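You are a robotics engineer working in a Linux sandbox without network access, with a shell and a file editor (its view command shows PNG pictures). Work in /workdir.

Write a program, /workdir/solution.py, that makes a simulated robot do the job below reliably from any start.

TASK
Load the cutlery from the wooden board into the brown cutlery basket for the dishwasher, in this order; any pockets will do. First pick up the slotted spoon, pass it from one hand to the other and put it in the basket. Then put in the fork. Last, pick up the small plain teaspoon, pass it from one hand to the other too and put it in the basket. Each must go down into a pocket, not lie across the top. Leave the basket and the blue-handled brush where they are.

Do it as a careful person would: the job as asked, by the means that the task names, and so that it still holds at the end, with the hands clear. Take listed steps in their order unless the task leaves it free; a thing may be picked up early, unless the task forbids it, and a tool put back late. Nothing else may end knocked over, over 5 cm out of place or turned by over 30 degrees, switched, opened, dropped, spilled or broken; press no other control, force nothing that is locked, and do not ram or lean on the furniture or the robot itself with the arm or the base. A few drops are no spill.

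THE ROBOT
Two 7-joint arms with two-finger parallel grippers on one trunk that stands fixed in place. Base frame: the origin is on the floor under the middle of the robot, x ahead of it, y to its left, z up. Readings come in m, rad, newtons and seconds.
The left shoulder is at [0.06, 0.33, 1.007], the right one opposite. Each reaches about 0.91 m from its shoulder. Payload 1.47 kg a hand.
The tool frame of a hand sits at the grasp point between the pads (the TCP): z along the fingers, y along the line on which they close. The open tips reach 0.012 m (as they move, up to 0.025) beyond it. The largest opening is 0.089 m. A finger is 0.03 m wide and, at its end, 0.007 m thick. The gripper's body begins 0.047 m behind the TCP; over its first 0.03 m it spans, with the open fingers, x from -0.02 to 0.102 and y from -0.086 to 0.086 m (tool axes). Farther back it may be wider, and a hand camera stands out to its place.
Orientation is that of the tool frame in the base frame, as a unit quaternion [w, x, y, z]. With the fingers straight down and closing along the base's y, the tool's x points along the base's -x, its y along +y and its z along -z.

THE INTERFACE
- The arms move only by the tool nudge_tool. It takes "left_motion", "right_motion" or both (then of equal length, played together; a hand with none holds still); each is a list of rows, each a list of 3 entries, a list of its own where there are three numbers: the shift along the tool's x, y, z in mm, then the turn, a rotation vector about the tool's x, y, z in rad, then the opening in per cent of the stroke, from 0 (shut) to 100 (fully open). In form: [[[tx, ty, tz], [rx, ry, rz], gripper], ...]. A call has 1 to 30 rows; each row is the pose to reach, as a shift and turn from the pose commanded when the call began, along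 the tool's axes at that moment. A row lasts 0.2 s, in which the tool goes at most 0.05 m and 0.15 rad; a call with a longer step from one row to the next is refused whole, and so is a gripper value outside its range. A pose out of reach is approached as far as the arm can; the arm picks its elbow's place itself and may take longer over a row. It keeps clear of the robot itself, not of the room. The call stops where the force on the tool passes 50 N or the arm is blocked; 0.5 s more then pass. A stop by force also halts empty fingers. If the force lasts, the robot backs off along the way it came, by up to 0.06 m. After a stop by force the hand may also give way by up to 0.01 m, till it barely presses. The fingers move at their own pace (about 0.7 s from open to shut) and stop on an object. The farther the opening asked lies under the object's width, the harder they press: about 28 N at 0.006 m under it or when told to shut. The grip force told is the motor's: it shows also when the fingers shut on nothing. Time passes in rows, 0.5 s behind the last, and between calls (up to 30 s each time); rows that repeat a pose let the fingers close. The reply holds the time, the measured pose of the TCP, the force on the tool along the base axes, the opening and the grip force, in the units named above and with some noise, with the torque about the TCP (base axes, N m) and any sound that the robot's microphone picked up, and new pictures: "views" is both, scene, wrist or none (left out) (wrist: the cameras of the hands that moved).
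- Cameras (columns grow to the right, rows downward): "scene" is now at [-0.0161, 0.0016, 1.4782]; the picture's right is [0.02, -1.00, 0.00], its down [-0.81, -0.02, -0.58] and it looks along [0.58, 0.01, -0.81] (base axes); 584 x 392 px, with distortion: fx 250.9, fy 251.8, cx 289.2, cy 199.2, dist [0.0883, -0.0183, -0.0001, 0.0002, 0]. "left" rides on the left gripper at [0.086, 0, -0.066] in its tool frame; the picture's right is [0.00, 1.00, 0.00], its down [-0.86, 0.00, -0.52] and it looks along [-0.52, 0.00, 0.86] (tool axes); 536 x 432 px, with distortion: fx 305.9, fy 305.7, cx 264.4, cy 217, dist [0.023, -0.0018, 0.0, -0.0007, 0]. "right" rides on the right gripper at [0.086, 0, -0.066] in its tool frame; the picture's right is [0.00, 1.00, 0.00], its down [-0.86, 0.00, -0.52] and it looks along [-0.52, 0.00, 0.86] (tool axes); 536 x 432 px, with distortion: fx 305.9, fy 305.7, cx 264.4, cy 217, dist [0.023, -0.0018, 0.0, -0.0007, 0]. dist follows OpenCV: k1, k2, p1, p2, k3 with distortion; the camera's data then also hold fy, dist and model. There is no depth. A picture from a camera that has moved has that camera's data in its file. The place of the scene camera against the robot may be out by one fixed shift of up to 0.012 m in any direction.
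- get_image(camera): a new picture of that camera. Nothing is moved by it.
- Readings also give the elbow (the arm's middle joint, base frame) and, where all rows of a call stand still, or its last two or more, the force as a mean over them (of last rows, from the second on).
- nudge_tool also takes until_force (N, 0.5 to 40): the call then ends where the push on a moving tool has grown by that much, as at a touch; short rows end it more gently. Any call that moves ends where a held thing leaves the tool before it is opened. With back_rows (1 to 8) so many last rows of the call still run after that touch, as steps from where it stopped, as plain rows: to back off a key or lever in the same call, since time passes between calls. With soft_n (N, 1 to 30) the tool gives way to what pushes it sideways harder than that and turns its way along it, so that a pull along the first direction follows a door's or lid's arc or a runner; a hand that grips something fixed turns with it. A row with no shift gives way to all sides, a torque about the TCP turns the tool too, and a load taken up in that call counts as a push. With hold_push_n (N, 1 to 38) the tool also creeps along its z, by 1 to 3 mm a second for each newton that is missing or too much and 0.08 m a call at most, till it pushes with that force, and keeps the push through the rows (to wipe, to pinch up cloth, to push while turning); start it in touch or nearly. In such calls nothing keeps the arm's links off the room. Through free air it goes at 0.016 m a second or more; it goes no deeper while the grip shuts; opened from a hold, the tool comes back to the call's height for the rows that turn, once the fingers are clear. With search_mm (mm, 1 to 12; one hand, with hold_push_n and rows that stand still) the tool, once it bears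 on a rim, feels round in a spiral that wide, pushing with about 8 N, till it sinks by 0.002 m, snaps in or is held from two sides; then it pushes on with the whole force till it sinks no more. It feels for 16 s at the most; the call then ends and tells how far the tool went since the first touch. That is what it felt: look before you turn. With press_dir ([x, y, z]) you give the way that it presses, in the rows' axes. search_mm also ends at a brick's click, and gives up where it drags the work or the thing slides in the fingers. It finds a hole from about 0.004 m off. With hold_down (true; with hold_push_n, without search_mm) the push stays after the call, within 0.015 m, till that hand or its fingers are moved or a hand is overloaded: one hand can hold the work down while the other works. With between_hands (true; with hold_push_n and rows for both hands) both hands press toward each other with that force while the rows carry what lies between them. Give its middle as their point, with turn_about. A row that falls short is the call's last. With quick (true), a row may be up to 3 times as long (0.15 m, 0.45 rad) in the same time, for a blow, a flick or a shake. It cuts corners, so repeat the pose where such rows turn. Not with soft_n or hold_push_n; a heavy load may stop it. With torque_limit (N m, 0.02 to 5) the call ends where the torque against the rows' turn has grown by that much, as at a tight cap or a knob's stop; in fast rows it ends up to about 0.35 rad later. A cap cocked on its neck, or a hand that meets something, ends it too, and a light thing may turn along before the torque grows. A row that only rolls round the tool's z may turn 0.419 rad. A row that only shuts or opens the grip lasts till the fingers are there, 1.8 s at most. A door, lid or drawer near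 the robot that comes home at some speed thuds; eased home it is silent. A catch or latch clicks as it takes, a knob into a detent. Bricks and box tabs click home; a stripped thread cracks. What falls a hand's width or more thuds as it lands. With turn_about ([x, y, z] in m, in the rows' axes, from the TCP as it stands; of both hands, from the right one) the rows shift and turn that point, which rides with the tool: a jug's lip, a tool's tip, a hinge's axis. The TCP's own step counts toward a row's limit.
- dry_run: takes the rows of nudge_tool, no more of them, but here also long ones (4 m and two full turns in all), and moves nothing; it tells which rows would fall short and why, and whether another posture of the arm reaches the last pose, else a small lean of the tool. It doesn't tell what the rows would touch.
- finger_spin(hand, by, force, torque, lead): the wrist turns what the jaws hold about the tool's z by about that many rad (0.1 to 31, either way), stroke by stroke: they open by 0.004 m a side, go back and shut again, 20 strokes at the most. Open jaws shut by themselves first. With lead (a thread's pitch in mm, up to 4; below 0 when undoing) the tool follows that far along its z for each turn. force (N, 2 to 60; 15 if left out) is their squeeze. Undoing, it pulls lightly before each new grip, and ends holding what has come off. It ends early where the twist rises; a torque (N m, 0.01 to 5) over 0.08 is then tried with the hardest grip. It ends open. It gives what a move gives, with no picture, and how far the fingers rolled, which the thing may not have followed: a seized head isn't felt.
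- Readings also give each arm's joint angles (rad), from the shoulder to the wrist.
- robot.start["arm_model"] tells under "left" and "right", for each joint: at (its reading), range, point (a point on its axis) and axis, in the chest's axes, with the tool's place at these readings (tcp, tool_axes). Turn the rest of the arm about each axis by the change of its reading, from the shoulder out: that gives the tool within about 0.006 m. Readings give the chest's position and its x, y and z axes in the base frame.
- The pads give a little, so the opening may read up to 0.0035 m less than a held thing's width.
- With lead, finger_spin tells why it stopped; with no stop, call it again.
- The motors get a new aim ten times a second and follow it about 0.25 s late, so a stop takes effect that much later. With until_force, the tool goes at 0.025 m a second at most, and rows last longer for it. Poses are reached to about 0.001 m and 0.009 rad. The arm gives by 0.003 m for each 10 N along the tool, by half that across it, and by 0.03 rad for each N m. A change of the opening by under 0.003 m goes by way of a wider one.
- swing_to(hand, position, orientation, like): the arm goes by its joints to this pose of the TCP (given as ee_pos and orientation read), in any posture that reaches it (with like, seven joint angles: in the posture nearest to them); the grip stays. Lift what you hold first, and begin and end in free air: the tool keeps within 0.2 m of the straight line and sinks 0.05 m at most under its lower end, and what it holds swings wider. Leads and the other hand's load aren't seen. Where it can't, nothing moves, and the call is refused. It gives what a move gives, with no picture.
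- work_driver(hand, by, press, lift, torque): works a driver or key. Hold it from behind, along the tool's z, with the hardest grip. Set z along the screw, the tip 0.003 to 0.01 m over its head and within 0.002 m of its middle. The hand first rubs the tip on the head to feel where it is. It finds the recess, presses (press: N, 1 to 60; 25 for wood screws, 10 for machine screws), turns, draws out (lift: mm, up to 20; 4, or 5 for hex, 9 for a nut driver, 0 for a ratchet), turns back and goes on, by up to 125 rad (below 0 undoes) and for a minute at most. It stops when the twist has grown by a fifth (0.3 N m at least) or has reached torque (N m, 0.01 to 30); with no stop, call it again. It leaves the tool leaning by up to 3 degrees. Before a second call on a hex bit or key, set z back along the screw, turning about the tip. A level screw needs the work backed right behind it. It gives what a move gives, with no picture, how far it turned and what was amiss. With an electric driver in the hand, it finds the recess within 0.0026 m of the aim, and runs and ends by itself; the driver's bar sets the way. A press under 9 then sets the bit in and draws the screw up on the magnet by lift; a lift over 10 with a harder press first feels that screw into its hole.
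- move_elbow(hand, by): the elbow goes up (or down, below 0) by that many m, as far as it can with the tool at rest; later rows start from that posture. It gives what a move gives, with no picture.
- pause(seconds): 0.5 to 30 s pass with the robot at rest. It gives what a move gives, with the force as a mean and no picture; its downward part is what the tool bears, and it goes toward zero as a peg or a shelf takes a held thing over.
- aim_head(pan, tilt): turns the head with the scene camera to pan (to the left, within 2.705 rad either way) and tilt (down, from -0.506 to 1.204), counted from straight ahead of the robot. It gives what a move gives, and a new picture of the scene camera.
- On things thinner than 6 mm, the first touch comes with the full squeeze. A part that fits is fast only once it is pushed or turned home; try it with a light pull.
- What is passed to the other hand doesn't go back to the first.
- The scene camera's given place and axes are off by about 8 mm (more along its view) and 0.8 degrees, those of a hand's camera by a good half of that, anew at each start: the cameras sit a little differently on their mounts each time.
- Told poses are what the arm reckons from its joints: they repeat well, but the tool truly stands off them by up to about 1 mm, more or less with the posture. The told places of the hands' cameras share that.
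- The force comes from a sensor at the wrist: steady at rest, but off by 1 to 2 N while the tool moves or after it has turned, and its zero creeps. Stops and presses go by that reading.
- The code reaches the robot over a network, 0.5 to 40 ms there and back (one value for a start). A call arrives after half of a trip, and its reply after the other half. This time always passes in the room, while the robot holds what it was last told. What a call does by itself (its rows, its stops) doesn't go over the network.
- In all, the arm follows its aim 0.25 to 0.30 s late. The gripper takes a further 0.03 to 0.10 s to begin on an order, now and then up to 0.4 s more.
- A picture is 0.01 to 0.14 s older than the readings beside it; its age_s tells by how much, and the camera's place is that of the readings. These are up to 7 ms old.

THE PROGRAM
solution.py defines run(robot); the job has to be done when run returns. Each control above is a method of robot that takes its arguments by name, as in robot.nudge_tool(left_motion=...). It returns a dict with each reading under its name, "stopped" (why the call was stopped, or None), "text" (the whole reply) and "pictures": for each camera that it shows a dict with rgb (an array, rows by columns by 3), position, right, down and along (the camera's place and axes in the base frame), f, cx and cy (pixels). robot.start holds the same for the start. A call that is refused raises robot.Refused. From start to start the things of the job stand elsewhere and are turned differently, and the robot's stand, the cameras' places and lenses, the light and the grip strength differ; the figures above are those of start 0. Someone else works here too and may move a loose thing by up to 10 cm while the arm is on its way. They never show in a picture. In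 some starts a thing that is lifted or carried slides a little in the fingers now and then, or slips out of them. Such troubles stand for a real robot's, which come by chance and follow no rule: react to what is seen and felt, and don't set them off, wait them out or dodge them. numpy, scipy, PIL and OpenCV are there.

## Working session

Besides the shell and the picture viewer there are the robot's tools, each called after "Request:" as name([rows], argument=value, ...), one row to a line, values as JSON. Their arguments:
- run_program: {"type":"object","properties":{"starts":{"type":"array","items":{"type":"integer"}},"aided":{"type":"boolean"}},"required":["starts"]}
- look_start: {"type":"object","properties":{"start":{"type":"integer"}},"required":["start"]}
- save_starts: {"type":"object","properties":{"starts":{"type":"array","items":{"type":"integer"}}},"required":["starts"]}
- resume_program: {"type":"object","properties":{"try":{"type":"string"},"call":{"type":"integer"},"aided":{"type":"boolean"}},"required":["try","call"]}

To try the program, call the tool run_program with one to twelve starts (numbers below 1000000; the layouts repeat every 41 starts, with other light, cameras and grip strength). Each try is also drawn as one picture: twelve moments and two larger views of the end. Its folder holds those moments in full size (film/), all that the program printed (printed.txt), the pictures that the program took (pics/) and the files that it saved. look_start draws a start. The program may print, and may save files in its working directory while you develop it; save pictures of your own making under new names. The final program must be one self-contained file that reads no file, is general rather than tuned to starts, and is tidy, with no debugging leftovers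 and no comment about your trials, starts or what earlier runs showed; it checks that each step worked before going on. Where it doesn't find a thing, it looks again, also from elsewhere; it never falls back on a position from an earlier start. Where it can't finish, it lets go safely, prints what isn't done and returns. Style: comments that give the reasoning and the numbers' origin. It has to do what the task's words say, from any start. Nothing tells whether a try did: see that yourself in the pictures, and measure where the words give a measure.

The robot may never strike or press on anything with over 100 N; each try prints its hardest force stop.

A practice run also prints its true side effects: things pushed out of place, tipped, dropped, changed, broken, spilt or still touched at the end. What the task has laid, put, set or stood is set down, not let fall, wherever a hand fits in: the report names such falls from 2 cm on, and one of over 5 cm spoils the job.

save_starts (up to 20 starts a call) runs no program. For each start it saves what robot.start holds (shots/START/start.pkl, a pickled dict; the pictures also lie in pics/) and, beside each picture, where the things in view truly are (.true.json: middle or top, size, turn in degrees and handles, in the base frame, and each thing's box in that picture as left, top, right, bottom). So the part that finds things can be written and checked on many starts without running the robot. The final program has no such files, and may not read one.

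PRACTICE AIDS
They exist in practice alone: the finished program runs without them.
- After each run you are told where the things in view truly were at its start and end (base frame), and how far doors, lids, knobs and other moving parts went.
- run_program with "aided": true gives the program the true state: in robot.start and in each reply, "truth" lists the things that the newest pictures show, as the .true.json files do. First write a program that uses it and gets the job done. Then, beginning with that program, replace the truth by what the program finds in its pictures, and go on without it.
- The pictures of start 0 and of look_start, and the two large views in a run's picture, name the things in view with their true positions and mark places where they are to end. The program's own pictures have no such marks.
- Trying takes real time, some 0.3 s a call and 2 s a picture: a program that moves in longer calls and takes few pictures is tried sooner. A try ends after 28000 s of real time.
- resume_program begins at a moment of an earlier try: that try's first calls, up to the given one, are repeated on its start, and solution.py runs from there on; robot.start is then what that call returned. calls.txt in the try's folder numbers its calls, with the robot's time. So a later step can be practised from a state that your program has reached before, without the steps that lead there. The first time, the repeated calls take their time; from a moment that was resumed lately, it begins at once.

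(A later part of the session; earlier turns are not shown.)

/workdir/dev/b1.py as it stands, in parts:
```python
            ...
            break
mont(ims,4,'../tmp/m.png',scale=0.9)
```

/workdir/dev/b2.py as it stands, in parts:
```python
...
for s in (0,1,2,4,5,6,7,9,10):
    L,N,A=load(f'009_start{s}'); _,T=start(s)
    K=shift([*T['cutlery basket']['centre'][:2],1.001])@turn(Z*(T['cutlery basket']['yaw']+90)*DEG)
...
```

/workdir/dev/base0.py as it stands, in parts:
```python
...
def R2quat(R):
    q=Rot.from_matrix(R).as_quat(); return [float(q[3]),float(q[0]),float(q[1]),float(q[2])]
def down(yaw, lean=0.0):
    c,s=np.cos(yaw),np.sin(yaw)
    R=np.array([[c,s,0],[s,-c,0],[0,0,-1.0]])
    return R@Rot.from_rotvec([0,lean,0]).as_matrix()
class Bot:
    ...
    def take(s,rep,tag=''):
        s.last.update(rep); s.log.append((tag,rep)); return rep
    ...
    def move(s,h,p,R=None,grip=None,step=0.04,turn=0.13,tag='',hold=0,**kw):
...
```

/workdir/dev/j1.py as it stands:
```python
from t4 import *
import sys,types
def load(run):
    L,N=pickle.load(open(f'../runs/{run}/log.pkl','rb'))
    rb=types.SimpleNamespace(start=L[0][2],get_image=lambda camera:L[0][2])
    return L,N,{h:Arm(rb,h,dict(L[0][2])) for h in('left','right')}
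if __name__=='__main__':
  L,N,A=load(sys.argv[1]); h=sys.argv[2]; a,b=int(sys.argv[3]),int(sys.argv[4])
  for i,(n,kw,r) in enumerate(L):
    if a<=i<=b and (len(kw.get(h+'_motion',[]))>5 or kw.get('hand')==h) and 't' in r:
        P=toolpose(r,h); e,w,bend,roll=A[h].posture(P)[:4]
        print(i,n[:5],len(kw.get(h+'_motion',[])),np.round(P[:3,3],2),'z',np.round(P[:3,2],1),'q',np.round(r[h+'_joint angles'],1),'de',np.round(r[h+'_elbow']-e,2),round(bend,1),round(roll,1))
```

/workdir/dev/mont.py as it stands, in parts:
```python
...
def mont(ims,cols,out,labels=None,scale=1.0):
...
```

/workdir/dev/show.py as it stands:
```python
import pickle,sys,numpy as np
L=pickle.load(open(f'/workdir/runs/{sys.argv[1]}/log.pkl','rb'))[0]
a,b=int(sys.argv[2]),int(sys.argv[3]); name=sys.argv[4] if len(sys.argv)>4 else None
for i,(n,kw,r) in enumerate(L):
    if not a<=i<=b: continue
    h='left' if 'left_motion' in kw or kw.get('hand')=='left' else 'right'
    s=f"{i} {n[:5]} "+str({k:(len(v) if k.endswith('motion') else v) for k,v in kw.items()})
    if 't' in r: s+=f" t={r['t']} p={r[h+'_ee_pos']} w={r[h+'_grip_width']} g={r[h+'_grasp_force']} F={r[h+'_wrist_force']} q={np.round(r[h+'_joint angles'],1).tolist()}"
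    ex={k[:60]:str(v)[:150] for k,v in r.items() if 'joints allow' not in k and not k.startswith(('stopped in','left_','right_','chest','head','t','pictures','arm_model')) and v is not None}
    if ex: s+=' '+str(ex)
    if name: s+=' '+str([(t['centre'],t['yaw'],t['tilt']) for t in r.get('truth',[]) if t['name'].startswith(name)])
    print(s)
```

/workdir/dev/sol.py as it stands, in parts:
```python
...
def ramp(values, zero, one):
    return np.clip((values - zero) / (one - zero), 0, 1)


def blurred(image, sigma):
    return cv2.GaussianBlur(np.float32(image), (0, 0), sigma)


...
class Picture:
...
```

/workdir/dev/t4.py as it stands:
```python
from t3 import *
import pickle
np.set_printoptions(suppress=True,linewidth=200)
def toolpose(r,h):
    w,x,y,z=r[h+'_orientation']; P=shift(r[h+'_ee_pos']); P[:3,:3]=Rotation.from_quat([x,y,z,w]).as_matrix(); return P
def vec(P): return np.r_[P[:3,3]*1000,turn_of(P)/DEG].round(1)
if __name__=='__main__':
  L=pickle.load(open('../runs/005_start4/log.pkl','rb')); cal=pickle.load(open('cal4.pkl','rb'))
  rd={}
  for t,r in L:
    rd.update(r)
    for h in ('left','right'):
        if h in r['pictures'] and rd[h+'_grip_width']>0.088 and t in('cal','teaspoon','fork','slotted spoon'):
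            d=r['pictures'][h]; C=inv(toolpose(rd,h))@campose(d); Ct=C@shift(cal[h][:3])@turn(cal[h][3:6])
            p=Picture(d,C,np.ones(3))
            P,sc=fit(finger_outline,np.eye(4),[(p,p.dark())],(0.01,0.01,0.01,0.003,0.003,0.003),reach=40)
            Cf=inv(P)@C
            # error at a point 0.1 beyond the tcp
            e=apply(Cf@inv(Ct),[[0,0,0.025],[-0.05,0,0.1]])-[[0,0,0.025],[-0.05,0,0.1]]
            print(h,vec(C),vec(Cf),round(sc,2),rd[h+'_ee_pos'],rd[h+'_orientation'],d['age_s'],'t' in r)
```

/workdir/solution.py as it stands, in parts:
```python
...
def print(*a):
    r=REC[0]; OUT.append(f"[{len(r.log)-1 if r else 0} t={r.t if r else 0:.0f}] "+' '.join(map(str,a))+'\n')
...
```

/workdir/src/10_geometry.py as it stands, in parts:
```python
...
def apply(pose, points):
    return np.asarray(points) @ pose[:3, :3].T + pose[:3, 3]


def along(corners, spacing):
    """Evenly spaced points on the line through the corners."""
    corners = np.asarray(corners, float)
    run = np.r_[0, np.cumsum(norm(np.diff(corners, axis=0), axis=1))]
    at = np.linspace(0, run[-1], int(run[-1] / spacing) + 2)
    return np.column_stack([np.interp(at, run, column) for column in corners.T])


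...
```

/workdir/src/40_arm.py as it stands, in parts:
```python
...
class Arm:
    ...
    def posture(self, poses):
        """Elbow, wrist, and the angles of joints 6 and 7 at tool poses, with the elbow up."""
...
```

```bash
cd /workdir && ls runs/009_start10 runs/009_start10/film; cat runs/009_start10/printed.txt | head; python3 dev/show.py 009_start10 159 166 teas | cut -c1-400; cd dev; python3 j1.py 009_start10 right 0 140; python3 j1.py 009_start9 left 0 140
```

```text
runs/009_start10:
calls.txt
film
film.png
log.pkl
out.txt
pics
printed.txt
solution.py

runs/009_start10/film:
00_0s.png
01_22s.png
02_55s.png
03_88s.png
04_114s.png
05_159s.png
06_212s.png
07_264s.png
08_334s.png
09_416s.png
10_590s.png
11_720s.png
159 nudge {'left_motion': 5} t=395.4 p=[0.5625, 0.0171, 1.0151] w=0.0036 g=25.3 F=[-0.1, -1.4, 1.6] q=[0.0, 0.3, 0.3, 1.7, 0.9, 1.2, -0.2] {'hardest press of base, trunk or arm so far': '32 N', 'stops so far': '1'} [([0.554, -0.028, 0.977], -100.0, 45)]
160 nudge {'right_motion': 2} t=396.6 p=[0.5518, -0.0432, 0.9905] w=0.0248 g=0.1 F=[-0.9, 1.2, 0.8] q=[2.3, -1.6, -1.2, 2.0, -1.3, 1.2, 2.9] {'hardest press of base, trunk or arm so far': '32 N', 'stops so far': '1'} [([0.555, -0.027, 0.976], -100.0, 45)]
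161 nudge {'right_motion': 2} t=397.5 p=[0.5452, -0.0764, 1.0265] w=0.0248 g=0.0 F=[-1.0, 1.1, 0.7] q=[2.2, -1.6, -1.1, 2.0, -1.2, 1.3, 2.8] {'hardest press of base, trunk or arm so far': '32 N', 'stops so far': '1'} [([0.555, -0.027, 0.977], -100.0, 45)]
162 nudge {'right_motion': 18} t=401.7 p=[0.2786, -0.5286, 1.2067] w=0.0248 g=0.1 F=[0.4, -0.5, -0.2] q=[1.9, -1.4, -0.2, 1.6, -0.9, 2.8, 0.9] {'hardest press of base, trunk or arm so far': '32 N', 'stops so far': '1'} [([0.555, -0.027, 0.976], -100.0, 45)]
163 nudge {'left_motion': 10} t=404.5 p=[0.557, -0.0295, 1.0275] w=0.0036 g=25.7 F=[0.0, 0.1, -0.3] q=[0.5, 0.5, 0.2, 1.2, -0.1, 1.4, 0.7] {'hardest press of base, trunk or arm so far': '32 N', 'stops so far': '1'} [([0.557, -0.032, 0.968], 77.0, 93)]
164 nudge {'left_motion': 21} t=409.8 p=[0.5369, 0.5364, 1.156] w=0.0 g=22.7 F=[-0.4, 0.4, -0.1] q=[-0.3, 0.2, -0.2, 1.2, 0.1, 1.7, -0.5] {'stopped': 'stopped in row 21 (left hand): the held thing left the tool; the commanded pose is now the measured one', 'heard': 'thud', 'hardest press of base, trunk or arm so far': '32 N', 'stops so far': '1'} [([0.539, 0.433, 0.933], 89.0, 125)]
165 nudge {'left_motion': 2} t=410.9 p=[0.5369, 0.5363, 1.156] w=0.0179 g=0.1 F=[-0.3, 0.3, -0.1] q=[-0.3, 0.2, -0.2, 1.2, 0.1, 1.7, -0.5] {'hardest press of base, trunk or arm so far': '32 N', 'stops so far': '1'} [([0.539, 0.433, 0.933], 89.0, 125)]
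166 nudge {'left_motion': 2} t=412.0 p=[0.5377, 0.5383, 1.216] w=0.0179 g=0.0 F=[-0.2, 0.0, -0.1] q=[-0.3, 0.4, -0.2, 0.7, 0.1, 2.0, -0.5] {'hardest press of base, trunk or arm so far': '32 N', 'stops so far': '1'} [([0.539, 0.433, 0.933], 89.0, 125)]
4 nudge 29 [ 0.28 -0.53  1.21] z [-0.  0. -1.] q [ 0.1 -0.6 -0.5  1.8 -0.3  1.9 -0.4] de [-0.06 -0.1  -0.02] 1.8 -0.7
6 nudge 13 [ 0.53 -0.26  1.28] z [ 0.3  0.3 -0.9] q [ 0.4 -0.1 -0.4  1.3  0.2  1.6 -0.7] de [-0.   -0.01 -0.  ] 1.6 -0.7
8 nudge 13 [ 0.51 -0.39  0.98] z [ 0.3  0.2 -0.9] q [ 0.3 -0.3 -0.5  2.4  0.2  0.7 -0.8] de [-0.01 -0.04 -0.  ] 0.8 -1.0
10 nudge 13 [ 0.28 -0.53  1.21] z [ 0. -0. -1.] q [ 0.  -0.6 -0.4  1.8 -0.2  1.9 -0.4] de [-0.05 -0.09 -0.01] 1.8 -0.7
18 nudge 16 [ 0.38 -0.11  1.02] z [ 0.4 -0.1 -0.9] q [-0.  -0.6  0.7  2.4  0.1  1.   0.8] de [-0.07  0.09 -0.02] 1.0 1.2
20 nudge 12 [ 0.39 -0.09  1.02] z [ 0.3 -0.2 -0.9] q [ 0.2 -0.4  0.6  2.3 -0.2  1.1 -0. ] de [-0.05  0.05 -0.01] 1.1 0.2
22 nudge 8 [ 0.43 -0.12  0.94] z [ 0. -0. -1.] q [ 0.1 -0.1  0.4  2.3  0.1  1.   0.1] de [-0.01  0.02 -0.  ] 1.0 0.2
24 nudge 7 [ 0.43 -0.12  0.91] z [ 0.  0. -1.] q [ 0.1 -0.1  0.4  2.3  0.   0.9  0.2] de [-0.01  0.01 -0.  ] 0.9 0.2
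27 nudge 21 [ 0.43 -0.12  0.94] z [ 0.  0. -1.] q [ 0.1 -0.1  0.4  2.3  0.1  1.   0.2] de [-0.01  0.02 -0.  ] 1.0 0.2
30 nudge 16 [ 0.28 -0.53  1.21] z [ 0.  0. -1.] q [-0.2 -0.5 -0.3  1.8 -0.2  1.9 -0.5] de [-0.04 -0.06 -0.01] 1.8 -0.7
34 nudge 15 [ 0.37 -0.12  1.01] z [ 0.4 -0.1 -0.9] q [-0.2 -0.8  0.8  2.5  0.3  1.   0.7] de [-0.1   0.14 -0.04] 1.0 1.2
36 nudge 12 [ 0.38 -0.1   1.02] z [ 0.3 -0.2 -0.9] q [-0.  -0.5  0.7  2.3 -0.   1.1 -0.1] de [-0.07  0.08 -0.02] 1.1 0.2
38 nudge 8 [ 0.42 -0.13  0.94] z [-0.  0. -1.] q [-0.2 -0.2  0.7  2.3  0.1  1.   0.1] de [-0.02  0.03 -0.  ] 1.0 0.2
40 nudge 7 [ 0.42 -0.13  0.91] z [ 0.  0. -1.] q [-0.2 -0.1  0.7  2.3  0.1  0.9  0.1] de [-0.01  0.02 -0.  ] 0.9 0.2
43 nudge 21 [ 0.5  -0.04  1.  ] z [ 0.1  0.7 -0.7] q [-0.2 -0.1  0.6  2.2  1.   0.8  1.5] de [-0.    0.01 -0.  ] 0.8 1.5
49 nudge 19 [ 0.28 -0.53  1.21] z [ 0. -0. -1.] q [-0.3 -0.5 -0.3  1.8 -0.1  1.8 -0.6] de [-0.03 -0.04 -0.  ] 1.8 -0.7
74 nudge 17 [ 0.52 -0.1   1.15] z [ 0.2  0.3 -0.9] q [ 0.2 -0.1  0.2  1.7  0.3  1.2 -0.8] de [-0.  0. -0.] 1.2 -0.7
76 nudge 21 [ 0.56 -0.01  1.01] z [ 0.2 -0.3 -0.9] q [ 0.6  0.5  0.2  1.3 -0.5  1.5  1.9] de [ 0.01 -0.01 -0.  ] 1.5 1.8
78 nudge 10 [ 0.5  -0.03  0.99] z [ 0.6 -0.2 -0.8] q [ 0.5 -0.   0.2  2.2 -0.9  0.8  1.6] de [-0.  0.  0.] 0.8 1.6
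80 nudge 17 [ 0.58 -0.12  0.94] z [ 0.   0.2 -1. ] q [0.3 0.3 0.  1.8 0.2 1.  1.9] de [ 0. -0.  0.] 1.0 1.9
82 nudge 7 [ 0.58 -0.11  0.91] z [ 0.   0.2 -1. ] q [0.3 0.3 0.1 1.8 0.2 0.9 1.9] de [ 0. -0. -0.] 0.9 1.9
85 nudge 21 [ 0.55 -0.04  1.05] z [ 0.9  0.  -0.5] q [ 0.3 -0.1  0.3  2.2 -1.6  0.5  2.2] de [-0.    0.01  0.  ] 0.5 2.2
90 nudge 18 [ 0.28 -0.53  1.21] z [ 0.  0. -1.] q [ 0.7 -0.9 -0.6  1.7 -0.6  2.1 -0. ] de [-0.06 -0.22 -0.06] 1.8 -0.7
94 nudge 19 [ 0.5  -0.01  1.01] z [ 0.3 -0.2 -0.9] q [ 0.8  0.1 -0.1  1.8 -0.4  1.1  1.4] de [-0.  0. -0.] 1.1 1.4
96 nudge 8 [ 0.48 -0.01  1.  ] z [ 0.5 -0.2 -0.9] q [ 0.9  0.  -0.   2.1 -0.6  0.9  2.3] de [-0. -0.  0.] 0.9 2.3
98 nudge 8 [ 0.57 -0.1   0.94] z [-0.1  0.2 -1. ] q [ 0.6  0.3 -0.3  1.7  0.3  1.1  1.4] de [-0.01  0.02 -0.  ] 1.1 1.5
100 nudge 7 [ 0.57 -0.09  0.91] z [-0.1  0.2 -1. ] q [ 0.6  0.4 -0.3  1.8  0.4  1.   1.4] de [-0.01  0.02 -0.  ] 1.0 1.5
103 nudge 19 [ 0.54 -0.03  1.04] z [ 0.9  0.  -0.4] q [ 0.7 -0.1 -0.   2.2 -1.6  0.6  2.1] de [ 0. -0.  0.] 0.6 2.1
106 nudge 18 [ 0.28 -0.53  1.21] z [-0.  0. -1.] q [ 0.9 -0.9 -0.7  1.7 -0.6  2.1  0.1] de [-0.05 -0.24 -0.08] 1.8 -0.7
110 nudge 19 [ 0.62 -0.07  1.02] z [-0.1  0.4 -0.9] q [ 2.7 -1.  -1.6  1.3 -0.7  1.5 -1. ] de [ 0.07 -0.12 -0.08] 1.4 -1.6
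112 nudge 6 [ 0.57 -0.08  1.01] z [ 0.2  0.5 -0.9] q [ 2.2 -1.  -1.4  2.  -0.9  0.9 -0.9] de [ 0.11 -0.2  -0.12] 0.7 -1.9
114 nudge 28 [ 0.64 -0.08  0.94] z [-0.1  0.2 -1. ] q [ 2.9 -0.8 -2.2  1.3 -0.4  1.3  1.7] de [ 0.04 -0.08 -0.03] 1.3 1.3
116 nudge 7 [ 0.63 -0.07  0.91] z [-0.1  0.2 -1. ] q [ 2.9 -0.8 -2.3  1.3 -0.4  1.2  1.7] de [ 0.04 -0.08 -0.03] 1.2 1.3
119 nudge 17 [ 0.55 -0.03  1.05] z [ 0.9 -0.  -0.4] q [ 2.5  0.2 -1.9  2.2 -1.6  0.5  2.1] de [-0.03  0.04 -0.  ] 0.7 2.1
120 nudge 12 [0.46 0.25 1.18] z [ 0.9 -0.  -0.4] q [ 1.9  0.6 -1.   1.3 -0.6  0.9  1.4] de [-0.07  0.03 -0.02] 1.2 1.6
123 nudge 30 [0.45 0.25 1.02] z [ 0.9 -0.  -0.4] q [ 1.9  0.8 -1.   1.6 -0.7  0.7  1.7] de [-0.1   0.04 -0.04] 1.1 2.0
126 nudge 25 [ 0.28 -0.53  1.21] z [ 0.  0. -1.] q [ 1.8 -1.4 -0.3  1.6 -0.9  2.8  0.8] de [ 0.13 -0.33 -0.17] 1.8 -0.7
130 nudge 14 [ 0.49 -0.22  1.01] z [ 0.4  0.  -0.9] q [ 2.2 -1.6 -0.9  2.3 -1.5  2.   1.2] de [ 0.25 -0.21 -0.28] 0.7 0.4
132 nudge 6 [ 0.48 -0.19  1.  ] z [ 0.5 -0.2 -0.9] q [ 2.3 -1.4 -1.   2.3 -1.6  2.1  1. ] de [ 0.26 -0.16 -0.22] 0.9 0.5
134 nudge 8 [ 0.54 -0.22  0.94] z [-0.  0. -1.] q [ 2.3 -1.6 -1.1  1.9 -1.4  2.1  1.1] de [ 0.15 -0.2  -0.27] 1.0 0.2
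136 nudge 7 [ 0.54 -0.22  0.91] z [ 0.  0. -1.] q [ 2.3 -1.7 -1.1  1.9 -1.5  2.   1.1] de [ 0.14 -0.21 -0.29] 0.9 0.2
139 nudge 19 [ 0.54 -0.15  0.97] z [ 0.1  0.3 -0.9] q [ 2.3 -1.7 -1.1  1.9 -1.4  1.8  1.9] de [ 0.17 -0.2  -0.29] 0.9 0.8
140 nudge 12 [ 0.51 -0.03  0.93] z [ 0.  0. -1.] q [ 2.7 -1.5 -1.2  1.7 -1.4  1.9  1. ] de [ 0.18 -0.14 -0.23] 1.0 0.2
3 nudge 29 [0.28 0.53 1.21] z [-0. -0. -1.] q [ 0.2 -0.6 -0.5  1.8 -0.3  1.9 -0.4] de [-0.06  0.11 -0.02] 1.8 0.7
11 nudge 15 [0.53 0.17 1.24] z [ 0.4 -0.6 -0.7] q [ 0.5 -0.3 -0.3  1.9  0.5  1.  -0.3] de [ 0.    0.03 -0.  ] 1.1 0.4
13 nudge 10 [0.57 0.15 1.  ] z [ 0.3 -0.3 -0.9] q [ 0.5  0.  -0.3  2.1  0.3  0.8 -0.7] de [-0. -0.  0.] 0.8 0.7
15 nudge 23 [0.57 0.4  1.19] z [ 0.   0.4 -0.9] q [ 0.4  0.2 -0.5  1.2 -0.3  1.7  1.5] de [-0.   -0.02 -0.  ] 1.7 -1.6
17 nudge 16 [0.28 0.53 1.21] z [ 0.  0. -1.] q [ 0.5 -0.8 -0.6  1.8 -0.5  2.  -0.1] de [-0.06  0.17 -0.04] 1.8 0.7
29 nudge 15 [0.52 0.19 1.08] z [ 0.1 -0.7 -0.7] q [ 1.  -0.3 -0.9  2.1  0.7  1.1 -0. ] de [ 0.    0.06 -0.01] 1.2 0.2
30 nudge 13 [0.53 0.14 1.04] z [ 0.1 -0.7 -0.7] q [ 1.1 -0.2 -0.9  2.1  0.8  1.  -0.1] de [ 0.    0.04 -0.  ] 1.1 0.2
35 nudge 23 [0.57 0.16 1.07] z [ 0.1 -0.1 -1. ] q [ 0.9  0.1 -0.7  1.7  0.2  1.3  2.7] de [-0.01 -0.02 -0.  ] 1.2 -2.7
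36 nudge 12 [0.55 0.42 1.2 ] z [ 0.1 -0.1 -1. ] q [ 0.5  0.2 -1.   1.2  0.4  1.8  2.1] de [ 0.01 -0.03 -0.  ] 1.7 -2.3
39 nudge 30 [0.56 0.41 1.05] z [ 0.1 -0.1 -1. ] q [ 0.7  0.1 -0.9  1.8  0.2  1.3  2.2] de [ 0.   -0.01 -0.  ] 1.3 -2.2
42 nudge 12 [0.57 0.4  1.19] z [ 0.   0.4 -0.9] q [ 0.7  0.3 -0.8  1.2 -0.2  1.7  1.4] de [ 0.   -0.03 -0.  ] 1.7 -1.6
44 nudge 30 [0.4  0.22 1.01] z [-0.  -0.4 -0.9] q [ 1.1 -0.8 -0.9  2.4 -0.2  1.1 -1.1] de [ 0.04  0.17 -0.05] 1.2 1.7
46 nudge 6 [0.46 0.21 1.  ] z [-0.4 -0.3 -0.9] q [ 2.1 -0.4 -1.8  1.8 -0.   1.6 -1.4] de [ 0.02  0.1  -0.02] 1.6 1.7
48 nudge 6 [0.4  0.24 0.94] z [-0.  -0.2 -1. ] q [ 1.1 -0.6 -0.8  2.5 -0.3  1.  -1.1] de [ 0.03  0.13 -0.03] 1.0 1.6
50 nudge 7 [0.4  0.23 0.91] z [ 0.  -0.2 -1. ] q [ 1.1 -0.5 -0.9  2.6 -0.3  0.9 -1.1] de [ 0.03  0.12 -0.03] 0.9 1.6
53 nudge 30 [0.54 0.15 1.1 ] z [-0.1 -0.9 -0.3] q [ 0.8  0.4 -1.1  1.8  1.4  1.9  1. ] de [ 0.02 -0.07 -0.01] 1.7 -1.1
54 nudge 15 [0.49 0.5  1.17] z [-0.1 -0.9 -0.3] q [-0.3  0.8 -1.   1.   1.6  2.8  1. ] de [ 0.05 -0.04 -0.02] 2.4 -1.2
57 nudge 30 [0.49 0.5  1.02] z [-0.1 -0.9 -0.3] q [-0.1  1.  -1.2  1.3  1.3  2.6  0.5] de [ 0.09 -0.07 -0.05] 2.2 -0.8
60 nudge 16 [0.57 0.4  1.19] z [ 0.   0.4 -0.9] q [ 0.9  1.  -2.1  1.2  0.8  1.9  0.8] de [ 0.08 -0.15 -0.11] 1.7 -1.6
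62 nudge 16 [0.28 0.53 1.21] z [ 0.  0. -1.] q [ 1.4  0.6 -2.6  1.8  0.3  1.9 -1.1] de [ 0.11 -0.07 -0.02] 1.8 0.7
76 nudge 19 [ 0.55 -0.01  1.14] z [ 0.1 -0.4 -0.9] q [ 1.5  0.7 -1.7  1.4  1.1  1.7 -1.2] de [-0.03 -0.14 -0.06] 1.3 0.8
78 nudge 19 [0.28 0.53 1.21] z [ 0.  0. -1.] q [ 1.4  0.6 -2.6  1.8  0.3  1.9 -1.1] de [ 0.11 -0.07 -0.02] 1.8 0.7
89 nudge 15 [0.52 0.17 1.05] z [ 0.1 -0.8 -0.6] q [ 1.5  0.7 -1.9  2.1  1.4  1.8 -0.5] de [ 0.04 -0.17 -0.06] 1.2 0.3
90 nudge 12 [0.53 0.13 1.01] z [ 0.1 -0.8 -0.6] q [ 1.6  0.7 -1.8  2.1  1.5  1.7 -0.4] de [ 0.01 -0.18 -0.07] 1.0 0.3
95 nudge 14 [0.54 0.15 1.03] z [ 0. -0. -1.] q [ 1.5  1.1 -1.9  1.7  1.1  1.8  0.9] de [-0.   -0.22 -0.14] 1.3 -1.6
96 nudge 13 [0.38 0.42 1.16] z [ 0. -0. -1.] q [ 1.5  0.8 -2.4  1.9  0.6  1.9  0.3] de [ 0.13 -0.16 -0.06] 1.6 -0.9
99 nudge 30 [0.38 0.43 1.  ] z [ 0. -0. -1.] q [ 1.5  1.  -2.2  2.3  0.8  1.6  0.2] de [ 0.14 -0.2  -0.1 ] 1.2 -0.9
102 nudge 9 [0.57 0.4  1.19] z [ 0.   0.4 -0.9] q [ 0.9  0.9 -1.9  1.2  0.7  1.9  0.9] de [ 0.06 -0.14 -0.08] 1.8 -1.5
104 nudge 16 [0.28 0.53 1.21] z [ 0.  0. -1.] q [ 1.6  0.6 -2.7  1.8  0.3  1.9 -1.1] de [ 0.08 -0.06 -0.01] 1.8 0.7
```

```bash
cd /workdir && cat dev/base0.py > solution.py && cat >> solution.py <<'E'
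def run(robot):
    b=Bot(robot); h='right'
    def show(tag,r):
        print(tag,r.get('t'),np.round(r[h+'_joint angles'],2),r[h+'_elbow'],r[h+'_ee_pos'],r['stopped'],{k:v for k,v in r.items() if not k.startswith(('left_','right_','chest','head','t','pictures','arm_model','hardest','stop'))})
        b.take(r)
    print(list(robot.start))
    show('start',robot.start)
    show('elbow',robot.move_elbow(hand=h,by=0.28))
    show('elbow',robot.move_elbow(hand=h,by=0.1))
    show('elbow',robot.move_elbow(hand=h,by=0.1))
    r=robot.dry_run(right_motion=[[[0,0,-100],[0,0,0],100]]); print({k:v for k,v in r.items() if k not in('truth',)})
    r=robot.dry_run(right_motion=[[[0,0,-100],[0,0,0],100],[[600,0,-100],[0,0,0],100]]); print({k:v for k,v in r.items() if k not in('truth',)})
    show('pause',robot.pause(seconds=0.5))
    b.move(h,[0.28,-0.53,1.21],down(0))
    show('park',b.last)
    show('swing',robot.swing_to(hand=h,position=[0.28,-0.53,1.21],orientation=R2quat(down(0)),like=[-0.7,-0.5,0,1.8,0,1.8,-0.7]))
    show('swing',robot.swing_to(hand=h,position=[0.28,-0.53,1.21],orientation=R2quat(down(0)),like=[0,0,0,1.5,0,1.5,0]))
E
```

```text
(no output)
```

Request:
resume_program(try="009_start10", call=130, aided=true)

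```text
start 10: the program ran to its end; ended at 345 s after 9 calls; force stops 0; side effects: none; picture: runs/010_start10/film.png
truly, at the start (base frame, m): slotted spoon middle [0.428, -0.126, 0.89], turned 18.0 degrees; cutlery basket middle [0.502, 0.394, 0.934], turned 179.0 degrees; fork middle [0.587, 0.004, 0.89], turned -160.0 degrees; teaspoon middle [0.535, -0.22, 0.887], turned 0.0 degrees; large wooden board middle [0.555, -0.21, 0.874], turned -90.0 degrees; dish brush middle [0.555, -0.34, 0.9], turned 0.0 degrees
truly, at the end (base frame, m): slotted spoon middle [0.565, 0.373, 0.959], turned -123.0 degrees; cutlery basket middle [0.502, 0.394, 0.934], turned 179.0 degrees; fork middle [0.473, 0.25, 0.94], turned -1.0 degrees; teaspoon middle [0.535, -0.22, 0.887], turned 0.0 degrees
truly, parts that move: left bench cupboard door turns from 0 (shut) to 108 (open) degrees: 0 at the start, 0 to 0 on the way, 0 at the end; top bench drawer unit drawer slides from 0 (shut) to 475 (open) mm: 0 at the start, 0 to 0 on the way, 0 at the end
['stopped', 'text', 't', 'left_ee_pos', 'left_orientation', 'left_wrist_force', 'left_ft_torque', 'left_grip_width', 'left_grasp_force', 'left_joint angles', 'left_elbow', 'right_ee_pos', 'right_orientation', 'right_wrist_force', 'right_ft_torque', 'right_grip_width', 'right_grasp_force', 'right_joint angles', 'right_elbow', "right joints allow a turn about the tool's z of", 'chest position', 'chest axes', 'head pan, tilt', 'truth', 'pictures', 'arm_model']
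start 333.6 [ 2.15 -1.63 -0.88  2.29 -1.54  2.02  1.2 ] [0.2562, -0.5531, 1.022] [0.4874, -0.2233, 1.011] None {"right joints allow a turn about the tool's z of": [1.745, -4.189]}
elbow 335.6 [ 0.96 -0.46 -0.6   2.39 -0.54  0.84  0.67] [0.0319, -0.422, 1.2891] [0.4874, -0.2231, 1.0108] None {}
elbow 336.6 [ 0.8  -0.42 -0.46  2.4  -0.44  0.8   0.59] [0.0229, -0.402, 1.294] [0.4873, -0.2231, 1.0108] None {'right hand out of reach, approached as far as the arm can': 'row 1'}
elbow 337.4 [ 0.8  -0.42 -0.46  2.4  -0.44  0.8   0.59] [0.0228, -0.4021, 1.2929] [0.4873, -0.2231, 1.0107] None {'right hand out of reach, approached as far as the arm can': 'row 1'}
{'stopped': None, 'text': 'every row is in reach', 'every row is in reach': '', 'pictures': {}}
{'stopped': None, 'text': 'right hand would fall short: row 2 (row 2: the arm is stretched; short by 0.31 m and 0.0 rad; no clear posture reaches the last pose from here)', 'right hand would fall short': 'row 2 (row 2: the arm is stretched; short by 0.31 m and 0.0 rad; no clear posture reaches the last pose from here)', 'pictures': {}}
pause 338.4 [ 0.8  -0.42 -0.46  2.4  -0.44  0.8   0.59] [0.0228, -0.4021, 1.2929] [0.4873, -0.2231, 1.0107] None {}
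 right t 341.3 err mm [-1.   0.3 -0.5] rad [0.002 0.002 0.004] stop None F [0.5, -2.4, 0.4] w 0.0888
park 341.3 [ 0.6  -0.78 -0.63  1.74 -0.48  2.02 -0.11] [-0.0691, -0.455, 1.2449] [0.279, -0.5297, 1.2095] None {"right joints allow a turn about the tool's z of": [3.665, -3.665], 'right hand out of reach, approached as far as the arm can': 'row 1'}
swing 343.5 [-0.67 -0.48 -0.04  1.78 -0.02  1.84 -0.71] [-0.0108, -0.277, 1.2908] [0.2808, -0.5295, 1.2102] None {}
swing 344.8 [-0.17 -0.52 -0.34  1.77 -0.17  1.86 -0.52] [-0.0449, -0.3301, 1.286] [0.2805, -0.5298, 1.2105] None {}
```

```bash
cd /workdir && python3 dev/show.py 009_start0 26 31 | cut -c1-520; cd dev; cat > a1.py <<'E'
from j1 import *
def chain(A,P):
    e,w=A.posture(P)[:2]; return along([e,w,apply(P,-0.2*Z),apply(P,-0.12*Z)],0.02)
for run in ('009_start0','009_start2','009_start4','009_start5','009_start7','009_start9','009_start10'):
    L,N,A=load(run)
    for i,(n,kw,r) in enumerate(L):
        if 'left_motion' in kw and 0.001<r['right_grip_width']<0.02 and r['right_ee_pos'][1]>-0.45:
            l,g=toolpose(r,'left'),toolpose(r,'right'); a,b=chain(A['left'],l),chain(A['right'],g); d=cdist(a,b)
            k=np.unravel_index(d.argmin(),d.shape)
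            print(run,i,np.round(l[:3,3],2),np.round(l[:3,2],1),round(d.min(),3),k,len(a))
E
python3 a1.py
```

```text
26 nudge {'right_motion': 1} t=63.8 p=[0.4561, -0.29, 0.9347] w=0.0109 g=28.2 F=[-0.1, 0.0, -0.8] q=[-0.1, -0.2, 0.1, 2.4, 0.0, 1.0, 0.7]
27 nudge {'right_motion': 9} t=66.2 p=[0.5482, -0.2817, 0.9821] w=0.0105 g=27.5 F=[0.0, -0.1, -0.7] q=[-0.0, 0.5, 0.2, 1.3, -0.0, 1.9, 0.1]
28 nudge {'left_motion': 26} t=73.2 p=[0.397, -0.2094, 1.0613] w=0.0443 g=0.0 F=[0.0, 0.0, -0.1] q=[0.7, 0.4, 0.8, 1.6, -1.3, 1.3, 0.4] {'left hand out of reach, approached as far as the arm can': 'row 23 (row 23: the arm would meet the other arm; short by 0.004 m and 0.017 rad)'}
29 nudge {'left_motion': 2} t=74.3 p=[0.3974, -0.209, 1.0615] w=0.062 g=0.1 F=[-0.1, -0.2, -0.3] q=[0.7, 0.4, 0.8, 1.6, -1.3, 1.3, 0.4]
30 nudge {'left_motion': 2} t=75.3 p=[0.3485, -0.2082, 1.094] w=0.062 g=0.0 F=[0.3, -0.2, -0.5] q=[0.7, 0.3, 0.8, 1.6, -1.3, 1.4, 0.4]
31 nudge {'left_motion': 23} t=76.2 p=[0.348, -0.2087, 1.0958] w=0.0623 g=0.0 F=[-0.3, -0.2, -0.3] q=[0.7, 0.3, 0.8, 1.6, -1.3, 1.4, 0.4] {'left hand out of reach, approached as far as the arm can': 'row 1 (row 1: the arm would meet the other arm; short by 0.009 m and 0.0 rad)'}
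009_start0 28 [ 0.4  -0.21  1.06] [ 0.8 -0.  -0.6] 0.126 (np.int64(23), np.int64(0)) 28
009_start0 29 [ 0.4  -0.21  1.06] [ 0.8 -0.  -0.6] 0.126 (np.int64(23), np.int64(0)) 28
009_start0 30 [ 0.35 -0.21  1.09] [ 0.8 -0.  -0.6] 0.125 (np.int64(25), np.int64(0)) 28
009_start0 31 [ 0.35 -0.21  1.1 ] [ 0.8 -0.  -0.6] 0.124 (np.int64(25), np.int64(0)) 28
009_start0 32 [ 0.35 -0.21  1.1 ] [ 0.8 -0.  -0.6] 0.124 (np.int64(25), np.int64(0)) 28
009_start0 33 [ 0.34 -0.21  1.1 ] [ 0.8 -0.  -0.6] 0.124 (np.int64(26), np.int64(0)) 28
009_start0 34 [ 0.34 -0.21  1.1 ] [ 0.8 -0.  -0.6] 0.124 (np.int64(26), np.int64(0)) 28
009_start0 35 [ 0.34 -0.21  1.1 ] [ 0.8 -0.  -0.6] 0.124 (np.int64(26), np.int64(0)) 28
009_start0 36 [ 0.33 -0.21  1.11] [ 0.8 -0.  -0.6] 0.123 (np.int64(26), np.int64(0)) 28
009_start0 37 [ 0.33 -0.21  1.11] [ 0.8 -0.  -0.6] 0.124 (np.int64(26), np.int64(0)) 28
009_start0 38 [ 0.33 -0.21  1.11] [ 0.8 -0.  -0.6] 0.124 (np.int64(26), np.int64(0)) 28
009_start0 39 [ 0.33 -0.21  1.11] [ 0.8 -0.  -0.6] 0.124 (np.int64(26), np.int64(0)) 28
009_start0 40 [ 0.33 -0.21  1.11] [ 0.8 -0.  -0.6] 0.124 (np.int64(26), np.int64(0)) 28
009_start0 41 [ 0.33 -0.21  1.11] [ 0.8 -0.  -0.6] 0.124 (np.int64(26), np.int64(0)) 28
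009_start0 42 [ 0.33 -0.21  1.11] [ 0.8 -0.  -0.6] 0.124 (np.int64(26), np.int64(0)) 28
009_start2 29 [0.67 0.14 1.03] [-0.2 -0.9 -0.5] 0.303 (np.int64(26), np.int64(27)) 27
009_start2 30 [0.66 0.08 1.  ] [-0.2 -0.9 -0.5] 0.251 (np.int64(26), np.int64(27)) 27
009_start2 31 [0.66 0.08 1.  ] [-0.2 -0.9 -0.5] 0.25 (np.int64(26), np.int64(27)) 27
009_start4 37 [0.57 0.16 1.03] [-0.2 -0.9 -0.5] 0.302 (np.int64(27), np.int64(27)) 28
009_start4 38 [0.56 0.11 1.  ] [-0.1 -0.9 -0.5] 0.25 (np.int64(27), np.int64(27)) 28
009_start4 39 [0.56 0.11 1.  ] [-0.1 -0.9 -0.5] 0.251 (np.int64(27), np.int64(27)) 28
009_start4 156 [0.52 0.13 1.05] [ 0.1 -0.7 -0.7] 0.288 (np.int64(27), np.int64(27)) 28
009_start4 157 [0.53 0.08 1.01] [ 0.1 -0.7 -0.7] 0.238 (np.int64(27), np.int64(27)) 28
009_start4 158 [0.53 0.08 1.01] [ 0.1 -0.7 -0.6] 0.239 (np.int64(27), np.int64(27)) 28
009_start5 39 [0.57 0.29 1.03] [ 0.2 -0.9 -0.5] 0.32 (np.int64(27), np.int64(26)) 28
009_start5 40 [0.58 0.24 1.  ] [ 0.2 -0.9 -0.5] 0.267 (np.int64(27), np.int64(26)) 28
009_start5 41 [0.58 0.24 1.  ] [ 0.2 -0.9 -0.5] 0.267 (np.int64(27), np.int64(26)) 28
009_start5 83 [0.57 0.26 1.05] [ 0.1 -0.7 -0.6] 0.287 (np.int64(27), np.int64(26)) 28
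009_start5 84 [0.58 0.21 1.01] [ 0.1 -0.7 -0.7] 0.237 (np.int64(27), np.int64(26)) 28
009_start5 85 [0.58 0.21 1.01] [ 0.1 -0.7 -0.7] 0.237 (np.int64(27), np.int64(26)) 28
009_start7 29 [0.56 0.01 1.03] [-0.2 -0.9 -0.5] 0.302 (np.int64(27), np.int64(27)) 28
009_start7 30 [ 0.55 -0.04  1.  ] [-0.2 -0.9 -0.5] 0.252 (np.int64(27), np.int64(27)) 28
009_start7 31 [ 0.55 -0.04  1.  ] [-0.2 -0.9 -0.5] 0.252 (np.int64(27), np.int64(27)) 28
009_start9 29 [0.52 0.19 1.08] [ 0.1 -0.7 -0.7] 0.303 (np.int64(27), np.int64(27)) 28
009_start9 30 [0.53 0.14 1.04] [ 0.1 -0.7 -0.7] 0.251 (np.int64(27), np.int64(27)) 28
009_start9 31 [0.53 0.14 1.04] [ 0.1 -0.7 -0.7] 0.252 (np.int64(27), np.int64(27)) 28
009_start9 89 [0.52 0.17 1.05] [ 0.1 -0.8 -0.6] 0.287 (np.int64(27), np.int64(27)) 28
009_start9 90 [0.53 0.13 1.01] [ 0.1 -0.8 -0.6] 0.236 (np.int64(27), np.int64(27)) 28
009_start9 91 [0.53 0.13 1.01] [ 0.1 -0.7 -0.6] 0.236 (np.int64(27), np.int64(27)) 28
009_start10 44 [0.52 0.07 1.08] [-0.1 -0.7 -0.7] 0.303 (np.int64(27), np.int64(27)) 28
009_start10 45 [0.52 0.03 1.04] [-0.1 -0.7 -0.7] 0.252 (np.int64(27), np.int64(27)) 28
009_start10 46 [0.51 0.03 1.04] [-0.1 -0.7 -0.7] 0.252 (np.int64(27), np.int64(27)) 28
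009_start10 157 [0.57 0.06 1.05] [-0.1 -0.7 -0.7] 0.283 (np.int64(27), np.int64(27)) 28
009_start10 158 [0.56 0.02 1.01] [-0.1 -0.7 -0.7] 0.235 (np.int64(27), np.int64(27)) 28
009_start10 159 [0.56 0.02 1.02] [-0.1 -0.7 -0.6] 0.234 (np.int64(27), np.int64(27)) 28
```

```bash
cd /workdir/dev && cat > c1.py <<'E'
from j1 import *
def change(a,b):
    a,b=(np.log(blurred(p.data['rgb'],0.8)+15) for p in (a,b))
    b=b-np.median((b-a).reshape(-1,3),axis=0)
    k=np.ones((3,3))
    d=np.maximum(b-cv2.dilate(a,k),cv2.erode(a,k)-b).max(axis=2)
    return ramp(d,0.05,0.25)
ims=[]
for s in (5,9,10):
    L,N,A=load(f'009_start{s}'); prev=None
    for n in N:
        if n[0]=='basket':
            d,pose,hid,cast=n[2]; p=Picture(d,pose,cast); p.hidden=hid
            if prev is not None:
                print(s,n[1],vec(inv(prev.pose)@pose),n[4],np.median(np.log((d['rgb']+5.)/(prev.data['rgb']+5.)).reshape(-1,3),axis=0))
                if len(ims)<12: ims+=[np.ascontiguousarray(d['rgb'][...,::-1]),ev(change(prev,p))]
            prev=p
mont(ims,4,'../tmp/m.png',scale=0.85)
E
python3 c1.py
```

```text
9 43 [ 0.8  0.9 -0.3  0.3 -0.   0.1] {'slotted spoon': 3} [0.02227264 0.02331108 0.02334736]
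9 61 [-2.4 -1.1 -0.6 -0.4  0.4  0.1] {'slotted spoon': 3, 'fork': 4} [-0.03306086 -0.03436764 -0.03509132]
9 103 [ 2.2 -0.2  1.6 -0.3 -0.5  0.1] {'slotted spoon': 3, 'fork': 4, 'teaspoon': 7} [0.02217386 0.02334736 0.02309571]
10 58 [-0.2 -0.6 -1.1 -0.3  0.1  0.1] {'slotted spoon': 2} [0.08338161 0.08515781 0.08594243]
10 128 [ 0.8  0.1  1.5  0.3 -0.4  0.1] {'slotted spoon': 2, 'fork': 1} [-0.04322873 -0.04580954 -0.04725288]
```

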